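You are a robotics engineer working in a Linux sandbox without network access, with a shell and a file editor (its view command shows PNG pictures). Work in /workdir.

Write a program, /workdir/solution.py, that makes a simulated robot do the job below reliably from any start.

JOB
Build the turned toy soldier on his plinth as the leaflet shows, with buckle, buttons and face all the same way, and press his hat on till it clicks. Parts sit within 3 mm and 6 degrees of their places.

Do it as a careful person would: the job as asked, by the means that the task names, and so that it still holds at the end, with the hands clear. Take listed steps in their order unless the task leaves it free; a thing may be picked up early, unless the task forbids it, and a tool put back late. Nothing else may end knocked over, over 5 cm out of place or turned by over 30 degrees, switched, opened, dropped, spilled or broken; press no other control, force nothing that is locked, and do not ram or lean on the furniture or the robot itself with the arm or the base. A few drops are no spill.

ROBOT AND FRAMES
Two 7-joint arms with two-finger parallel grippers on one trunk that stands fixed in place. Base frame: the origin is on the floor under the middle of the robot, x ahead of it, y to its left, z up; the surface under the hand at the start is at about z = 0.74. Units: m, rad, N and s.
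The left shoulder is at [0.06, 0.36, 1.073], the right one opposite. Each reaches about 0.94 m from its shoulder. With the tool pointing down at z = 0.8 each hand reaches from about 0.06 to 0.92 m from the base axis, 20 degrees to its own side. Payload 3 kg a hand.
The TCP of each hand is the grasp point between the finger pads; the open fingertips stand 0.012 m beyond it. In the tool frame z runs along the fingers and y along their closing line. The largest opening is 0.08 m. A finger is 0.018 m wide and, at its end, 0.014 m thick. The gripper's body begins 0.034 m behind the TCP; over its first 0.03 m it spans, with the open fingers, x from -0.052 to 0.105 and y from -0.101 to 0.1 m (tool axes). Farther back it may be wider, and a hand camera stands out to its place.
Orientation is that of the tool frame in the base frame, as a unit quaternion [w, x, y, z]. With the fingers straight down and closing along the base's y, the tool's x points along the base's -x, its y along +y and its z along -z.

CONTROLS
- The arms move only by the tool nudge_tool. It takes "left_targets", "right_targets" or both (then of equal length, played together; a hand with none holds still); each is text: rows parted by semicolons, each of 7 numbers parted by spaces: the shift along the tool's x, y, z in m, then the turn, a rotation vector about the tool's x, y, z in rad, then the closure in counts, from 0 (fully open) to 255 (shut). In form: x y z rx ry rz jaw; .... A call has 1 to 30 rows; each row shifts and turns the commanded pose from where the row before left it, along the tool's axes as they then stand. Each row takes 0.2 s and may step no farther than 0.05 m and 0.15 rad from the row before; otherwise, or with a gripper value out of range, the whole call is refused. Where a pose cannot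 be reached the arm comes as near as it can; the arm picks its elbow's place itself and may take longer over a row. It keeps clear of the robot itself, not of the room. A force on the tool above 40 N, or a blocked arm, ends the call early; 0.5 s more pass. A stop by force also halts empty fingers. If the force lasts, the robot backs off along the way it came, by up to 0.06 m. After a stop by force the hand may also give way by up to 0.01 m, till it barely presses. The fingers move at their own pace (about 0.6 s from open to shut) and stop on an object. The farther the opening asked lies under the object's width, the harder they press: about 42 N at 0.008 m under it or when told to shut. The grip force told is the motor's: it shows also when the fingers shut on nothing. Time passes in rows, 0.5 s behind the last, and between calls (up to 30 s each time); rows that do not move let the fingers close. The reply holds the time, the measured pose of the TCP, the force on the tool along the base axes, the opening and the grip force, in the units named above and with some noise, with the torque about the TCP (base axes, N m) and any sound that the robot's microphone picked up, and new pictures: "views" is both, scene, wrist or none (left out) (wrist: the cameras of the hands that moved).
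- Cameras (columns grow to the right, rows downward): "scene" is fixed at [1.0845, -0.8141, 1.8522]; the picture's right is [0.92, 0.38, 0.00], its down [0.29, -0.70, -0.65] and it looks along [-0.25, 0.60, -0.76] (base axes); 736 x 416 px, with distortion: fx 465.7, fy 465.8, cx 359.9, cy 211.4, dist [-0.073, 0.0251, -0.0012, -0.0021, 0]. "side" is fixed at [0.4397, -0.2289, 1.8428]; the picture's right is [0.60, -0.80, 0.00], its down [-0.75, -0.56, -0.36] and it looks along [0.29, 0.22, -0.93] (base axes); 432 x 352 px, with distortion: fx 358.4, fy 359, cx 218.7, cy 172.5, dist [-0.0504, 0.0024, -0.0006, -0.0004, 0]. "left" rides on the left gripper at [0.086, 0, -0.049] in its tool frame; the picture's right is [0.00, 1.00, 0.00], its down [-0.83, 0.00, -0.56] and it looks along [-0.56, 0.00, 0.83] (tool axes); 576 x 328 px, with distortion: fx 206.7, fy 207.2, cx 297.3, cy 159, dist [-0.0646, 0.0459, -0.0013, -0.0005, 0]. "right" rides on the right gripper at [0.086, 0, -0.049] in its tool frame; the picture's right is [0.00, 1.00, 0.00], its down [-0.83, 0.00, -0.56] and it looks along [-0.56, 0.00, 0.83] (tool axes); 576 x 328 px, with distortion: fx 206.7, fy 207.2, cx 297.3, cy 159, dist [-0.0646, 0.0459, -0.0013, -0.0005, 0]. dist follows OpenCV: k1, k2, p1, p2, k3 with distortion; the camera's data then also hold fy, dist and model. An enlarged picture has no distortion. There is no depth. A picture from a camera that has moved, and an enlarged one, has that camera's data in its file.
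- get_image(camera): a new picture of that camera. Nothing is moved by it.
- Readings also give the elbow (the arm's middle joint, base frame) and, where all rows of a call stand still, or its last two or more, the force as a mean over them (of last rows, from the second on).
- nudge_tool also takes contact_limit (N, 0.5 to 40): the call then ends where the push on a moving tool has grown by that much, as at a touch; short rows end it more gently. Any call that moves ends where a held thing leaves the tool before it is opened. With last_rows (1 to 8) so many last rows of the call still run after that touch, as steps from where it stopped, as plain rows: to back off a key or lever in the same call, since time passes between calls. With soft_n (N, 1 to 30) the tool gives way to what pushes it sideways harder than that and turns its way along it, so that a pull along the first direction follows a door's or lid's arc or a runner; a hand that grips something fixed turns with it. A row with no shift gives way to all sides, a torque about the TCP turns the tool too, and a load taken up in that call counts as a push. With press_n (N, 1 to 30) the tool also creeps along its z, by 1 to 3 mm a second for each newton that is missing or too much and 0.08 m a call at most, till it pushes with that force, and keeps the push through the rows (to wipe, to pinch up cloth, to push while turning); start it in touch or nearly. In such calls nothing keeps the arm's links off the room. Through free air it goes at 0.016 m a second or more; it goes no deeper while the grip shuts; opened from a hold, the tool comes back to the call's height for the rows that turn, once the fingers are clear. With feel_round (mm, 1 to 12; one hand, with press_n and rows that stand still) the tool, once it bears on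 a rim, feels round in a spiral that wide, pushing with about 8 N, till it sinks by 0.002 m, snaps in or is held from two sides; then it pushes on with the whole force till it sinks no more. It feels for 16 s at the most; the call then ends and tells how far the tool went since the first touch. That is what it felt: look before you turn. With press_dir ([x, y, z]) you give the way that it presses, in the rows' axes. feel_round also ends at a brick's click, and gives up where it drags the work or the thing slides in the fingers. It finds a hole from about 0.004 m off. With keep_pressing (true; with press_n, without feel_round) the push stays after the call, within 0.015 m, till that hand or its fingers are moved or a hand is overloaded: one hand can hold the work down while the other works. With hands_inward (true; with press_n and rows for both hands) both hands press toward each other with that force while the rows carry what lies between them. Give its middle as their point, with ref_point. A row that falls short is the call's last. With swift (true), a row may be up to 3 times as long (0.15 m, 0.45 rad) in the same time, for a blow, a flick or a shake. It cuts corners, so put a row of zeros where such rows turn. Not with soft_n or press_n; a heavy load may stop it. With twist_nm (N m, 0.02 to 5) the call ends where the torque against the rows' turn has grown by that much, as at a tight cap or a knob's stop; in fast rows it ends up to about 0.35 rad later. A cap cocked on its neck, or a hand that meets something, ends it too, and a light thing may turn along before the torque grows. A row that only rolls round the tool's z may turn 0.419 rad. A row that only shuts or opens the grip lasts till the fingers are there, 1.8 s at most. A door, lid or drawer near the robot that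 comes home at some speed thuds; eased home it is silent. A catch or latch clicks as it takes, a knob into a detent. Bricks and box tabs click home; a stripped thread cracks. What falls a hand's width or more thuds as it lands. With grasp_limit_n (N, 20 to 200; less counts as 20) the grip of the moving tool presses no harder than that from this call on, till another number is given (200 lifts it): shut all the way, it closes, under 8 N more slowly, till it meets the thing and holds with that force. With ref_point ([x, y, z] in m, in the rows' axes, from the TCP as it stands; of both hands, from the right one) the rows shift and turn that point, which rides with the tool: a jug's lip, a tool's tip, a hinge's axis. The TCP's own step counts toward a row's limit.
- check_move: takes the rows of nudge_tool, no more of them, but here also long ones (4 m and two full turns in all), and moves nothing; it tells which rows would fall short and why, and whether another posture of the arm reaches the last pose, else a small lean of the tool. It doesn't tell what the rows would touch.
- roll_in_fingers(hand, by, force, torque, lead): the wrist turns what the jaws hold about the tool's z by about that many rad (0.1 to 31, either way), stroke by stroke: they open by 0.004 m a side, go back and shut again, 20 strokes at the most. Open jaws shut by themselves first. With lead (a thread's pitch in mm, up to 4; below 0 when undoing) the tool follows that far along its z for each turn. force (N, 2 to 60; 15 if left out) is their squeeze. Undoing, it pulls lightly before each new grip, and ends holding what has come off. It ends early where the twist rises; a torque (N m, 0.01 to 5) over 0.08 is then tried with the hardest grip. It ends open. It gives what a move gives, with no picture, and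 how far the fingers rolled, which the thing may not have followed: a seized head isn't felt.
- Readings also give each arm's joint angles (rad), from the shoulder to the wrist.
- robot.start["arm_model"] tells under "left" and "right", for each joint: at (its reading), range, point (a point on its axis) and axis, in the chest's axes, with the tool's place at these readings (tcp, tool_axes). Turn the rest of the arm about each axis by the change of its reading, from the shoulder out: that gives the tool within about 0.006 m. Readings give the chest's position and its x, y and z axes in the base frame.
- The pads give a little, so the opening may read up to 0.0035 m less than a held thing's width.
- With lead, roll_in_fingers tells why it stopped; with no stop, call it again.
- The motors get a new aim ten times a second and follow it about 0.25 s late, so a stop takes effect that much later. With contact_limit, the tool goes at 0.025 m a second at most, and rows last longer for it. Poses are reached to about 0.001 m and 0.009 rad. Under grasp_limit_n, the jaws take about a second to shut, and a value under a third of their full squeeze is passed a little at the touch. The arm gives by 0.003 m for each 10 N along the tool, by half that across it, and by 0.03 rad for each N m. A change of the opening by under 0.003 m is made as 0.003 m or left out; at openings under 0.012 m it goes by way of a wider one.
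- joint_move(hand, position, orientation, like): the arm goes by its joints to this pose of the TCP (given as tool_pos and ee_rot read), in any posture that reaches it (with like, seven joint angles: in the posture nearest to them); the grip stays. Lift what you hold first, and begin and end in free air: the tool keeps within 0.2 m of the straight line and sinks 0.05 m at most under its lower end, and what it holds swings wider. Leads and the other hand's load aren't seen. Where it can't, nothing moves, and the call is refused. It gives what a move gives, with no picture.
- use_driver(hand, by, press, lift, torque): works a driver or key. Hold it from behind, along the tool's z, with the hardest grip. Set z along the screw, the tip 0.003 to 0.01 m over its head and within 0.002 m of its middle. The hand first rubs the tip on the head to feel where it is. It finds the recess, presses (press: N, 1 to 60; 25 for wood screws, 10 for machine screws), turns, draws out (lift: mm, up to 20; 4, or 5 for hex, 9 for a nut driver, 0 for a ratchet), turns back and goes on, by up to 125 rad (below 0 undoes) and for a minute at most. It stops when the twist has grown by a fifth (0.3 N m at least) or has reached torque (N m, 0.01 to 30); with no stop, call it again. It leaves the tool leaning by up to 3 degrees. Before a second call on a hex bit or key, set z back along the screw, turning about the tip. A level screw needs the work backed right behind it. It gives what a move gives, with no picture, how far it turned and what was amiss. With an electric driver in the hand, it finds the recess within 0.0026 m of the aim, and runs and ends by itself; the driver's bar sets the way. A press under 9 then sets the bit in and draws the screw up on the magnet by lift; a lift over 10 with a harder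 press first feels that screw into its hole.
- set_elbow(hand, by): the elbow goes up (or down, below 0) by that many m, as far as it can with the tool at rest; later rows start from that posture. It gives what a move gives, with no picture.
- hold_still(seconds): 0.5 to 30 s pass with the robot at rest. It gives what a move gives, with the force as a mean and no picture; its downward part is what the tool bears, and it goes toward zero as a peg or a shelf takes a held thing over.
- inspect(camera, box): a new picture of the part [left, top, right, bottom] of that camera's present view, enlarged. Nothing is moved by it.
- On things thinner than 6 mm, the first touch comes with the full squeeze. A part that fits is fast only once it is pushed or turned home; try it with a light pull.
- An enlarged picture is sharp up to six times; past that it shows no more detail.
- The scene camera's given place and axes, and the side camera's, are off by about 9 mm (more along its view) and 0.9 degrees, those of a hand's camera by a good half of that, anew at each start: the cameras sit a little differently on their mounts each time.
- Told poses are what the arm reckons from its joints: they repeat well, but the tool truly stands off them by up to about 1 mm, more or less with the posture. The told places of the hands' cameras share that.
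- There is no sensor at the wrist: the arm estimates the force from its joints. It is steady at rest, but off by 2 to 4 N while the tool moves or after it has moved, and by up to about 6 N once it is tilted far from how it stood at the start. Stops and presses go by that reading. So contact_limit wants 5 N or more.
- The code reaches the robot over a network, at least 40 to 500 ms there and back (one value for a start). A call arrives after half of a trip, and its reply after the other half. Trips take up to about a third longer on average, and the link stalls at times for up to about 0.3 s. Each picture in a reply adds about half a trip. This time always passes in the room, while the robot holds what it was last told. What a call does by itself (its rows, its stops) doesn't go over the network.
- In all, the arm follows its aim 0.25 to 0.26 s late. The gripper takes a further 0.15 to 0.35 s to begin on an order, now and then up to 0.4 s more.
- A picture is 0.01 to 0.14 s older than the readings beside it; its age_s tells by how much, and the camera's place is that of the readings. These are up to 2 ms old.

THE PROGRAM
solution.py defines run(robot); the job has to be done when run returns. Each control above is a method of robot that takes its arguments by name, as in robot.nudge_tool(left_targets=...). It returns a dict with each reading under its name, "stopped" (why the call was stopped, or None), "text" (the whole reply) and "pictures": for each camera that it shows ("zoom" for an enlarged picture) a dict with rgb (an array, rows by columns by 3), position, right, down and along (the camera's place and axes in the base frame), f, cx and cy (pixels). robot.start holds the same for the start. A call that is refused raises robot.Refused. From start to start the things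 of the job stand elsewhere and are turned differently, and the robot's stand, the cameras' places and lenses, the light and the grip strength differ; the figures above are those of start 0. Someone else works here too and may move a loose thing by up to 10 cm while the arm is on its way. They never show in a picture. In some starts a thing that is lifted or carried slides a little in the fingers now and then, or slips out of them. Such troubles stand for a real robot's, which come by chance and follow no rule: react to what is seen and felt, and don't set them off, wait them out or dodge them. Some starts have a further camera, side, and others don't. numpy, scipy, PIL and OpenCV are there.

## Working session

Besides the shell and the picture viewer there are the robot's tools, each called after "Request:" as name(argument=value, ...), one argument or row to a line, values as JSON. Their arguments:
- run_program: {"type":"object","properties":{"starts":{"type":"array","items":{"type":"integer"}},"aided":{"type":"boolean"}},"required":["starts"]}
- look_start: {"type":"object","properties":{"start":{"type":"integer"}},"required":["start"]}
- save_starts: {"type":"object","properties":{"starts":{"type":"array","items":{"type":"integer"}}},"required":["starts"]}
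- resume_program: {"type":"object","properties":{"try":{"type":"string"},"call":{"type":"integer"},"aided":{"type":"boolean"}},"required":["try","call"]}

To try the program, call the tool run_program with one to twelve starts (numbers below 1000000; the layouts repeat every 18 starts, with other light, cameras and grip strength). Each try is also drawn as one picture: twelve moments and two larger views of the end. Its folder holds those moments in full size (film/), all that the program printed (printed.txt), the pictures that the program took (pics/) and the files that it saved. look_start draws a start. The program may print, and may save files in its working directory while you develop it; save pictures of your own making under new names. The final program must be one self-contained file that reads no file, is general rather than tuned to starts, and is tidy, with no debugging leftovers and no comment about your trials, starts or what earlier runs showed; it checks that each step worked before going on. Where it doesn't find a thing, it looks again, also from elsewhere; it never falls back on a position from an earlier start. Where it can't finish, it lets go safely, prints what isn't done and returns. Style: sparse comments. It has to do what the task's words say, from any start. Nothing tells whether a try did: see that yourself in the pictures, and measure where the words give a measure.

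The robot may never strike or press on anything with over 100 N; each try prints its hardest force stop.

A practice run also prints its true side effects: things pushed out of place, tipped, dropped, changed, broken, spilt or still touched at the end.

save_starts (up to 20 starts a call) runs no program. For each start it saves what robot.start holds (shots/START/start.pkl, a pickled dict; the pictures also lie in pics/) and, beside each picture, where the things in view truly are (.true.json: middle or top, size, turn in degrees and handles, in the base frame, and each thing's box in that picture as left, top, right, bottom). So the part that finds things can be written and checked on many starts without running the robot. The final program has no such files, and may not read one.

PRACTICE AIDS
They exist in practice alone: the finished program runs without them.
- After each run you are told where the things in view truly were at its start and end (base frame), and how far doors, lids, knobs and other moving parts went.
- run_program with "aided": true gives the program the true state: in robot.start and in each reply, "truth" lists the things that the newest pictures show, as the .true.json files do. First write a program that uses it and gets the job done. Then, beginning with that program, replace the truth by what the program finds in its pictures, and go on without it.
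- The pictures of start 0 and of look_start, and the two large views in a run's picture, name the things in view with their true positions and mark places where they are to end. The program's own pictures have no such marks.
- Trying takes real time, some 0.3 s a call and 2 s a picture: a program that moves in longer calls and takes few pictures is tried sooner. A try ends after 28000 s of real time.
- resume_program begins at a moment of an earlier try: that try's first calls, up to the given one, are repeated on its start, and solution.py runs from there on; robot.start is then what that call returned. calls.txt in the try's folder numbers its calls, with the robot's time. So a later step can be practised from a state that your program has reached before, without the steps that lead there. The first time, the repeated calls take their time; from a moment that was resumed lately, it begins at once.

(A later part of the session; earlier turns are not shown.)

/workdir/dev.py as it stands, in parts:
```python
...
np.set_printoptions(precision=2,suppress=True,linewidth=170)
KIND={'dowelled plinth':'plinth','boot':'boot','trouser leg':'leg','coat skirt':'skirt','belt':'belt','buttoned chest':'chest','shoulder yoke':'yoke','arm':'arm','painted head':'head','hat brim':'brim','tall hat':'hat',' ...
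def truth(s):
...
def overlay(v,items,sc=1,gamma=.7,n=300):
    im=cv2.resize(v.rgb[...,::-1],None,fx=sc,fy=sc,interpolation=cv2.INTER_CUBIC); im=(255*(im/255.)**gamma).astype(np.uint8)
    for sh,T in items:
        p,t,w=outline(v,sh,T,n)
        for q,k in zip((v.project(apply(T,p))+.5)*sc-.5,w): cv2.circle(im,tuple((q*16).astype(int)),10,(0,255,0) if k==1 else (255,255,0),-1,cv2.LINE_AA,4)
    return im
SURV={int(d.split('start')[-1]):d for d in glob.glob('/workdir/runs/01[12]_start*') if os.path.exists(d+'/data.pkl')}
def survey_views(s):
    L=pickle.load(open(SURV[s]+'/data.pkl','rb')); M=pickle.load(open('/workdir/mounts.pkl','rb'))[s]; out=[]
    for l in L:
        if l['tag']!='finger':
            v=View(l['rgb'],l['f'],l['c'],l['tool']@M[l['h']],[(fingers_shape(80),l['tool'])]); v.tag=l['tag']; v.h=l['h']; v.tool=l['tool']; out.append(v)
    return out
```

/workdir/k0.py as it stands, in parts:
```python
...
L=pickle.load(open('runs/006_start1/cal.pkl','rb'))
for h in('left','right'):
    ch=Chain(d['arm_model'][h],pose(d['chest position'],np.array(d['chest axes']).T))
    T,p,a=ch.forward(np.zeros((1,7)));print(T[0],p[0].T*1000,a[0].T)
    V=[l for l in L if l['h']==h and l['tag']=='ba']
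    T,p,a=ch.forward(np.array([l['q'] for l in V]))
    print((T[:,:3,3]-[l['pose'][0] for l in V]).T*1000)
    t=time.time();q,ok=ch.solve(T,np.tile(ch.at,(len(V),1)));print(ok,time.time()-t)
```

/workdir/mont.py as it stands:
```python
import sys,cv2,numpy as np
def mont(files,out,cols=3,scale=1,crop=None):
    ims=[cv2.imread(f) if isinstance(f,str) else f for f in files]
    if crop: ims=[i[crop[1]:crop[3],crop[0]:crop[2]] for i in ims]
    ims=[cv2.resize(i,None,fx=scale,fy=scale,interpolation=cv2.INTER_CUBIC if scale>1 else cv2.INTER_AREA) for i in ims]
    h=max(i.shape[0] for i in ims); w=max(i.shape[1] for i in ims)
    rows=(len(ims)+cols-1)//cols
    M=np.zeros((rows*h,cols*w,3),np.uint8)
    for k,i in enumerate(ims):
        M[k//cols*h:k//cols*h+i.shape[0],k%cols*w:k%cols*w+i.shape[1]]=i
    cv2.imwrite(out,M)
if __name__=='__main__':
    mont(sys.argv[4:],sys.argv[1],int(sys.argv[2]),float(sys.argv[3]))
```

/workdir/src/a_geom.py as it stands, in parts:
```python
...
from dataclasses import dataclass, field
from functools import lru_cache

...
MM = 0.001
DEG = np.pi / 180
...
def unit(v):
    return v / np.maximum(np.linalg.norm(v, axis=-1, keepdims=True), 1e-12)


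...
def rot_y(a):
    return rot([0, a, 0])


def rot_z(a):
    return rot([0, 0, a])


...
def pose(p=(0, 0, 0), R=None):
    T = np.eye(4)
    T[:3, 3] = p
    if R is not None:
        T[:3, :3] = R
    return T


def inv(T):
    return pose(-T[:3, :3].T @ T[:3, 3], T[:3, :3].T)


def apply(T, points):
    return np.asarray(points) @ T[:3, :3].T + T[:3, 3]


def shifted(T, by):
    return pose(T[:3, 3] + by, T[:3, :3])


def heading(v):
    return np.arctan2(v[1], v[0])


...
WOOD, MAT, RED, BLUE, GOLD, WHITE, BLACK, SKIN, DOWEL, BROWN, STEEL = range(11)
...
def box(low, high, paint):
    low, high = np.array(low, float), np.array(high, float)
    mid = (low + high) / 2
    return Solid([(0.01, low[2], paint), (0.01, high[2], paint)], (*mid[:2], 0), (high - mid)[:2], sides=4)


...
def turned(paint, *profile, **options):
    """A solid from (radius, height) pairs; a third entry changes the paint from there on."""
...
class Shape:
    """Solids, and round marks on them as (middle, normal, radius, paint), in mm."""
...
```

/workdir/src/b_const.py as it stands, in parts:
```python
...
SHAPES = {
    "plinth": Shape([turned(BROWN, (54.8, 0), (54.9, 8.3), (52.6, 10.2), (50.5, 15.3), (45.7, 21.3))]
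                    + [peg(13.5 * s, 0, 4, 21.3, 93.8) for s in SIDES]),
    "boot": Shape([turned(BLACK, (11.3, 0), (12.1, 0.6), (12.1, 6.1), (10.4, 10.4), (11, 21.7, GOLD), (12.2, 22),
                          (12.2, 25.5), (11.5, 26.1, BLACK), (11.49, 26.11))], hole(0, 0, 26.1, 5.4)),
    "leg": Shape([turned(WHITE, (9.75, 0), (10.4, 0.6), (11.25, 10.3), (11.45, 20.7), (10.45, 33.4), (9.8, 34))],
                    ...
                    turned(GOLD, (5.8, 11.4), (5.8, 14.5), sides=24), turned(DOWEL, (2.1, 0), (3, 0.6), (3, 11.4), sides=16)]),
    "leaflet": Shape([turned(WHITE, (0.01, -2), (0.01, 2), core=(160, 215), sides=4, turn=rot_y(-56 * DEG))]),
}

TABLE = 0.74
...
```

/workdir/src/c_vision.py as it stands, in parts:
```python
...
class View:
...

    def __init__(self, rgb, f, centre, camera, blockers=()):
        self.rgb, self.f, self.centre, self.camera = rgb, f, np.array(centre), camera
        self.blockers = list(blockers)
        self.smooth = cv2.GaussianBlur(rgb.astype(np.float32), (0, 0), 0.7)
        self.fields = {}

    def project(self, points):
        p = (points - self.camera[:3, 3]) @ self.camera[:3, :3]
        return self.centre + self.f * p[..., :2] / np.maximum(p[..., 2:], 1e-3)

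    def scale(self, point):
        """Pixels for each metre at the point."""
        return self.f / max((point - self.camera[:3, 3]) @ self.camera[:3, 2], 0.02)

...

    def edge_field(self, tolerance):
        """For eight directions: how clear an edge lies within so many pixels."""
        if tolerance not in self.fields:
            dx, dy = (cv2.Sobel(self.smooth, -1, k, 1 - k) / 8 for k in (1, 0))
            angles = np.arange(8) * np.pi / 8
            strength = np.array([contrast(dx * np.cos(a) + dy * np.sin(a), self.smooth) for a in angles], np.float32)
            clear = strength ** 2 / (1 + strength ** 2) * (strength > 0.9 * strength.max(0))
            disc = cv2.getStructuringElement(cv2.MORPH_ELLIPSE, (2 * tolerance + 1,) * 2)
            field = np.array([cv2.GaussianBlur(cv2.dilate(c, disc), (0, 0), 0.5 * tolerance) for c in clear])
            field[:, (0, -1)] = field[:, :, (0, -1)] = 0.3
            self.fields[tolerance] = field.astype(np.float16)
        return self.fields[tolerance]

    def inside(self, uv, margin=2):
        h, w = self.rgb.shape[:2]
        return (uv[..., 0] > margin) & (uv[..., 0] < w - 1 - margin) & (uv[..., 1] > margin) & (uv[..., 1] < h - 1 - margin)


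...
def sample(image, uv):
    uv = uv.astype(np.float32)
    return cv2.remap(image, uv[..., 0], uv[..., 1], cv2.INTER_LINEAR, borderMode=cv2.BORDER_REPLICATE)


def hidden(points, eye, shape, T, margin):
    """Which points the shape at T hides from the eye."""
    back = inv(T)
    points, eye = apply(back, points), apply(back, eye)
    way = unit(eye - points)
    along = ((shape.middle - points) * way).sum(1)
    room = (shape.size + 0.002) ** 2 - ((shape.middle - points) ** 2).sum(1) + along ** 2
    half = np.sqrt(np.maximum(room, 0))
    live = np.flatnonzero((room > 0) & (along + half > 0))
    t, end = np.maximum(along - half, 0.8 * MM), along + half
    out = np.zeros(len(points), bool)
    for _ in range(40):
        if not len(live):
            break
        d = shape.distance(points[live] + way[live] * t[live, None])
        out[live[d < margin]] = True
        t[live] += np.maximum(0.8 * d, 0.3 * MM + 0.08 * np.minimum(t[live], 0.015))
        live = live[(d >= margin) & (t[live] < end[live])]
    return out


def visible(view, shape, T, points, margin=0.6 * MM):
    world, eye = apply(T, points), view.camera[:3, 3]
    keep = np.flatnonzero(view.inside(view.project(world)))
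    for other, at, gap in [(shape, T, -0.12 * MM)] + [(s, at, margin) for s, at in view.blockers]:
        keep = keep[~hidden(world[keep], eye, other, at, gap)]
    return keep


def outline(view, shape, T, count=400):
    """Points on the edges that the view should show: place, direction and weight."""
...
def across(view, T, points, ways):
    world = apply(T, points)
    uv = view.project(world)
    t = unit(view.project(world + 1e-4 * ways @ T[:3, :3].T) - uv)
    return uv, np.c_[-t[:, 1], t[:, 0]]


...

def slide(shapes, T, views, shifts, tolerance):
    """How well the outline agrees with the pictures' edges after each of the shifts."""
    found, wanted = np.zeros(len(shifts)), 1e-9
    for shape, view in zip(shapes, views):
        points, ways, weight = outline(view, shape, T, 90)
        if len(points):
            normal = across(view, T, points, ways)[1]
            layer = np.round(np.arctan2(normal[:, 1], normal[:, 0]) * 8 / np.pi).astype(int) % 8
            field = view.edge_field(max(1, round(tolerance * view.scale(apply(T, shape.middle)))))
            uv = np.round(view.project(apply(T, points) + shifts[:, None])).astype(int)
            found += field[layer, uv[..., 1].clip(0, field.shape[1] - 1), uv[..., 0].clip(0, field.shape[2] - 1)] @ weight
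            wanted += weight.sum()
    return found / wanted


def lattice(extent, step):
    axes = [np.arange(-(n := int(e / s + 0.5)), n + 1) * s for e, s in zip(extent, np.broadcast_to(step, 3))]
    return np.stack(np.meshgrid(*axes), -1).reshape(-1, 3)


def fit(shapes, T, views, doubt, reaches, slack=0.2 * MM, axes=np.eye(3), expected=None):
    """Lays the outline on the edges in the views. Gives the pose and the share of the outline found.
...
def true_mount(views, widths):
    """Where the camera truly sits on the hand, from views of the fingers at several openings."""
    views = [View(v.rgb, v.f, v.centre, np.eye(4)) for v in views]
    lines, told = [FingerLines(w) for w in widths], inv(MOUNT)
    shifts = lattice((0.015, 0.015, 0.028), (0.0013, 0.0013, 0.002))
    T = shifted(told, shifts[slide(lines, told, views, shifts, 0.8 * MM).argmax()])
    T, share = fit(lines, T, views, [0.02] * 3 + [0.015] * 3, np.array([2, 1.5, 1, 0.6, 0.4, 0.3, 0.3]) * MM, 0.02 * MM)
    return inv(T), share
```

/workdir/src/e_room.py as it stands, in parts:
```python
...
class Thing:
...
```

View /workdir/v/a.png

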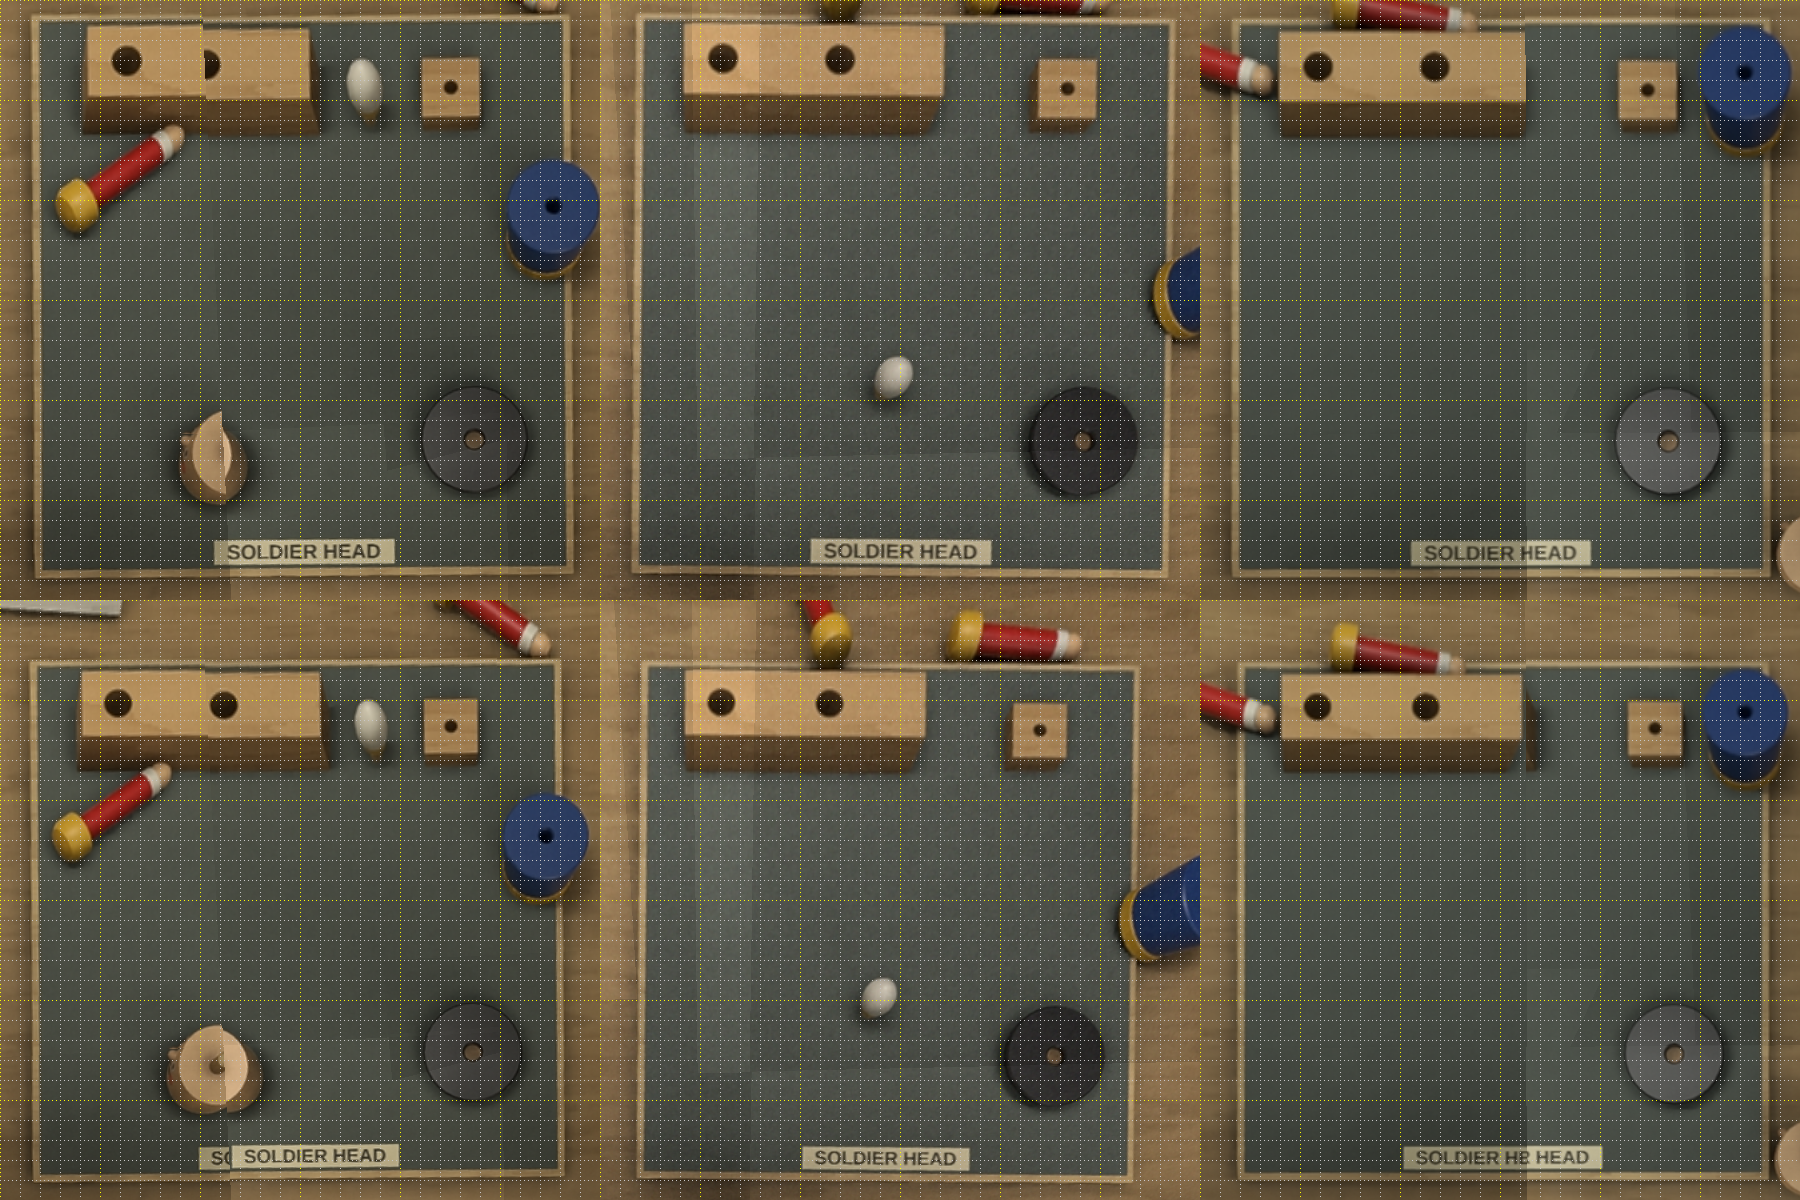

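```bash
cd /workdir; python - <<'E'
s=open('/workdir/src/b_const.py').read()
s=s.replace('''    "leaflet": Shape([turned(WHITE, (0.01, -2), (0.01, 2), core=(160, 215), sides=4, turn=rot_y(-56 * DEG))]),
''','''    "body board": Shape([box((-130, -125, 0), (130, 125, 8.2), WOOD), box((-127, -122, 8.2), (127, 122, 9), MAT)]),
    "head board": Shape([box((-140, -135, 0), (140, 135, 8.2), WOOD), box((-137, -132, 8.2), (137, 132, 9), MAT),
                         box((82, -11, 9), (114, 109, 37), SKIN), box((84, -88, 9), (112, -60, 21), SKIN),
                         turned(DOWEL, (15, 9), (15, 16.5), at=(-75, -85, 0), sides=24)]),
    "leaflet": Shape([turned(WHITE, (0.01, -3), (0.01, 0), at=(84, 0, 124), core=(150, 212), sides=4, turn=rot_y(-56 * DEG))]),
''')
s+='''
# For each paint, beside the table's wood: coolness, pinkness and log brightness, then their spreads.
PAINTS = np.array([(0, 0, 0, 0.04, 0.025, 0.4), (0.51, 0.03, -0.3, 0.04, 0.025, 0.35), (-0.65, 1.05, -0.5, 0.3, 0.25, 0.5),
                   (1.15, 0.28, -0.55, 0.3, 0.1, 0.5), (-0.55, -0.5, -0.15, 0.3, 0.22, 0.5), (0.42, 0.09, 0.35, 0.08, 0.035, 0.4),
                   (0.5, 0.14, -0.8, 0.06, 0.04, 0.55), (0.08, 0.1, 0.2, 0.09, 0.035, 0.45), (-0.04, 0, -0.2, 0.12, 0.06, 0.5),
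                   (-0.02, 0.15, -0.6, 0.13, 0.04, 0.35)], np.float32)
'''
open('/workdir/src/b_const.py','w').write(s)
s=open('/workdir/src/c_vision.py').read()
s=s.replace("camera, blockers=()):","camera, blockers=(), wood=None):").replace("        self.blockers = list(blockers)\n","        self.blockers, self.wood = list(blockers), wood\n")
s=s.replace('''    def edge_field(''','''    def tints(self):
        r, g, b = np.moveaxis(np.log(cv2.GaussianBlur(self.smooth, (0, 0), 0.6) + 6), -1, 0)
        return np.dstack([b - r, r + b - 2 * g, (r + g + b) / 3])

    @cached_property
    def paints(self):
        """For each paint and pixel: how likely that paint is, beside the likeliest."""
        tints = self.tints() - self.wood
        odds = np.array([(1 + (((tints - p[:3]) / p[3:]) ** 2).sum(2) / 8) ** -5 / p[3:].prod() ** 0.7 for p in PAINTS])
        return np.sqrt(odds / odds.max(0)).astype(np.float16)

    def edge_field(''')
i=s.index('def slide('); j=s.index('def lattice')
s=s[:i]+'''def pick_out(layers, layer, uv):
    u, v = np.moveaxis(np.round(uv).astype(int), -1, 0)
    return layers[layer, v.clip(0, layers.shape[1] - 1), u.clip(0, layers.shape[2] - 1)]


def edge_match(shapes, T, views, shifts, tolerance, count=90):
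    """How well the outline agrees with the pictures' edges after each of the shifts."""
    found, wanted = np.zeros(len(shifts)), 1e-9
    for shape, view in zip(shapes, views):
        points, ways, weight = outline(view, shape, T, count)
        if len(points):
            normal = across(view, T, points, ways)[1]
            layer = np.round(np.arctan2(normal[:, 1], normal[:, 0]) * 8 / np.pi).astype(int) % 8
            field = view.edge_field(max(1, round(tolerance * view.scale(apply(T, shape.middle)))))
            found += pick_out(field, layer, view.project(apply(T, points) + shifts[:, None])) @ weight
            wanted += weight.sum()
    return found / wanted


def paint_match(shape, T, views, shifts=np.zeros((1, 3)), count=70):
    """How well the paints agree with the pictures' colours; small patches count for more than their size."""
    found, wanted = np.zeros(len(shifts)), 1e-9
    spots, paint = shape.spots, shape.spots[:, 7].astype(int)
    for view in views:
        facing = (spots[:, 3:6] * unit(apply(inv(T), view.camera[:3, 3]) - spots[:, :3])).sum(1)
        area = spots[:, 6] * facing * (facing > 0.25)
        total = np.cumsum(area / (np.bincount(paint, area)[paint] + 2e-5) ** 0.4)
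        k = np.searchsorted(total, (np.arange(count) + 0.5) / count * total[-1])
        k = k[visible(view, shape, T, spots[k, :3])]
        found += pick_out(view.paints, paint[k], view.project(apply(T, spots[k, :3]) + shifts[:, None])).sum(1, float)
        wanted += len(k)
    return found / wanted


'''+s[j:]
s=s.replace("shifts[slide(lines","shifts[edge_match(lines")
open('/workdir/src/c_vision.py','w').write(s)
s=open('/workdir/src/a_geom.py').read()
s=s.replace("import lru_cache","import cached_property, lru_cache")
open('/workdir/src/a_geom.py','w').write(s)
E
cat > src/e2_find.py <<'E'
# ---------------------------------------------------------------- finding things

def table_tint(view):
    tints = view.tints()
    uv = view.project(lattice((0.2, 0.5, 0), 0.005) + (0.73, 0, TABLE))
    tints = sample(tints, uv[view.inside(uv)][None])[0]
    return np.median(tints[tints[:, 0] < np.percentile(tints[:, 0], 30) + 0.15], axis=0)


def chart(views, paint, points):
    """How likely the paint is at each of a grid of points, and whether any view shows the point."""
    total, count = np.zeros(points.shape[:2]), np.zeros(points.shape[:2])
    for view in views:
        uv = view.project(points)
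        shown = view.inside(uv)
        total += shown * pick_out(view.paints, paint, uv)
        count += shown
    return total / np.maximum(count, 1), count > 0


def plan_grid(z, step, x=(0.5, 1.02), y=(-0.72, 0.8)):
    X, Y = np.meshgrid(np.arange(*x, step), np.arange(*y, step), indexing="ij")
    return np.dstack([X, Y, np.full(X.shape, z)])


def find_wall(views):
    """How far to the left the table goes before the wall."""
    grid = plan_grid(TABLE, 0.003, (0.53, 0.9), (0.45, 0.85))
    wood, shown = chart(views, WOOD, grid)
    on_table = np.flatnonzero(((wood > 0.4) & shown).mean(0) > 0.4)
    return grid[0, on_table.max(initial=0), 1]


def find_leaflet(views):
    shape, best = SHAPES["leaflet"], (0, None)
    shifts = lattice((0.06, 0.35, 0), (0.004, 0.006, 1))
    for yaw in np.arange(-12, 13, 3) * DEG:
        T = pose((0.94, 0, TABLE), rot_z(yaw))
        score = edge_match([shape] * len(views), T, views, shifts, 4 * MM) * paint_match(shape, T, views, shifts)
        best = max(best, (score.max(), shifted(T, shifts[score.argmax()])), key=lambda b: b[0])
    T, share = fit([shape] * len(views), best[1], views, [0.01, 0.01, 0.001, 0.003, 0.003, 0.05], np.array([8, 5, 3, 2]) * MM)
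    return Thing("leaflet", T, share)


def find_boards(views):
    grid = plan_grid(TABLE + 0.009, 0.002)
    mat = cv2.morphologyEx((chart(views, MAT, grid)[0] > 0.5).astype(np.uint8), cv2.MORPH_OPEN, np.ones((5, 5)))
    boards = []
    for contour in sorted(cv2.findContours(mat, cv2.RETR_EXTERNAL, cv2.CHAIN_APPROX_SIMPLE)[0], key=cv2.contourArea)[::-1]:
        (j, i), sides, angle = cv2.minAreaRect(contour)
        if not 0.2 < min(sides) * 0.002 <= max(sides) * 0.002 < 0.33:
            continue
        tries = []
        for kind, quarter in [("body board", 0), ("body board", 1)] + [("head board", k) for k in range(4)]:
            shapes = [SHAPES[kind]] * len(views)
            T = pose((*grid[int(i), int(j), :2], TABLE), rot_z(quarter * np.pi / 2 - angle * DEG))
            shifts = lattice((0.016, 0.016, 0), 0.002)
            T = shifted(T, shifts[edge_match(shapes, T, views, shifts, 2.5 * MM).argmax()])
            T, share = fit(shapes, T, views, [0.01, 0.01, 0.0005, 0.001, 0.001, 0.05], np.array([5, 3, 2, 1.5]) * MM)
            tries.append(Thing(kind, T, share * paint_match(SHAPES[kind], T, views, count=200)[0]))
        boards.append(max(tries, key=lambda t: t.score))
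    return boards
E
mv src/e_room.py src/e1_room.py
python - <<'E'
s=open('/workdir/dev.py').read()
s=s.replace("    return out\n","""    for h in('left','right'):
        w=table_tint([v for v in out if v.h==h and v.tag=='wide'][0])
        for v in out:
            if v.h==h: v.wood=w
    return out
""")
open('/workdir/dev.py','w').write(s)
E
cat > f0.py <<'E'
from dev import *
col=np.array([(60,140,200),(90,120,60),(0,0,255),(255,0,0),(0,215,255),(255,255,255),(0,0,0),(200,130,255),(0,160,120),(20,50,100)],np.uint8)
ims=[]
for s in sorted(SURV):
    V=survey_views(s); W=[v for v in V if v.tag=='wide']; t0=time.time()
    wall=find_wall(W); t1=time.time(); lf=find_leaflet(W); t2=time.time(); B=find_boards(W)
    print(s,round(wall,3),lf.T[:3,3],round(heading(lf.T[:3,0])/DEG,1),round(lf.score,2),[(b.kind,b.T[:2,3].round(3).tolist(),round(heading(b.T[:3,0])/DEG),round(b.score,2)) for b in B],round(t2-t1,1),round(time.time()-t2,1))
    if s in(0,26,23):
        ims+=[overlay(W[1],[(t.shape,t.T) for t in B+[lf]])[::-1,::-1],overlay(W[2],[(t.shape,t.T) for t in B+[lf]])[::-1,::-1],col[W[1].paints.argmax(0)][::-1,::-1]]
        ims+=[col[V[k].paints.argmax(0)][::-1,::-1] for k in (4,11,12)]
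mont(ims,'v/a.png',3,1)
E
python f0.py
```

```text
0 0.69 [0.93 0.02 0.74] -6.3 0.72 [('head board', [0.735, -0.263], -3, np.float64(0.48)), ('body board', [0.738, 0.303], 0, np.float64(0.62))] 1.3 2.0
4 0.741 [0.95 0.02 0.74] 5.0 0.66 [('head board', [0.74, -0.209], 0, np.float64(0.48)), ('body board', [0.735, 0.342], 0, np.float64(0.59))] 1.2 2.0
10 0.54 [ 0.94 -0.09  0.74] 2.3 0.68 [('head board', [0.754, -0.431], -2, np.float64(0.52)), ('body board', [0.742, 0.152], 0, np.float64(0.65))] 1.2 1.9
19 0.642 [ 0.92 -0.03  0.74] -0.4 0.52 [('body board', [0.719, 0.262], -5, np.float64(0.58)), ('head board', [0.738, -0.309], 0, np.float64(0.49))] 1.1 1.8
20 0.642 [ 0.94 -0.02  0.74] -2.9 0.72 [('body board', [0.742, 0.254], 0, np.float64(0.58)), ('head board', [0.736, -0.307], 0, np.float64(0.39))] 1.2 2.1
21 0.639 [ 0.94 -0.01  0.74] 3.5 0.63 [('head board', [0.74, -0.31], 0, np.float64(0.44)), ('body board', [0.73, 0.295], -16, np.float64(0.5))] 1.2 2.0
23 0.639 [ 0.93 -0.02  0.74] 2.1 0.64 [('head board', [0.743, -0.301], 2, np.float64(0.4)), ('body board', [0.747, 0.231], 1, np.float64(0.55))] 1.2 2.1
24 0.591 [ 0.93 -0.08  0.74] 2.5 0.65 [('body board', [0.743, 0.205], 0, np.float64(0.57)), ('head board', [0.751, -0.348], 4, np.float64(0.49))] 1.3 2.1
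25 0.642 [ 0.94 -0.01  0.74] 2.9 0.7 [('head board', [0.741, -0.308], 0, np.float64(0.49)), ('body board', [0.748, 0.261], -4, np.float64(0.69))] 1.3 2.2
26 0.69 [0.93 0.06 0.74] 1.9 0.69 [('body board', [0.759, 0.302], -2, np.float64(0.51)), ('head board', [0.741, -0.282], 12, np.float64(0.47))] 1.3 2.0
29 0.591 [ 0.94 -0.13  0.74] 0.1 0.72 [('head board', [0.739, -0.357], 0, np.float64(0.48)), ('body board', [0.727, 0.193], -2, np.float64(0.55))] 1.3 2.1
30 0.741 [0.94 0.08 0.74] 5.4 0.63 [('head board', [0.74, -0.207], 0, np.float64(0.52)), ('body board', [0.764, 0.343], -2, np.float64(0.56))] 1.2 2.1
31 0.642 [ 0.95 -0.01  0.74] 4.0 0.72 [('head board', [0.739, -0.309], 0, np.float64(0.56)), ('body board', [0.742, 0.254], 0, np.float64(0.64))] 1.3 2.1
32 0.642 [ 0.93 -0.03  0.74] 0.2 0.72 [('head board', [0.759, -0.315], -4, np.float64(0.48)), ('body board', [0.755, 0.271], -4, np.float64(0.62))] 1.3 2.1
```

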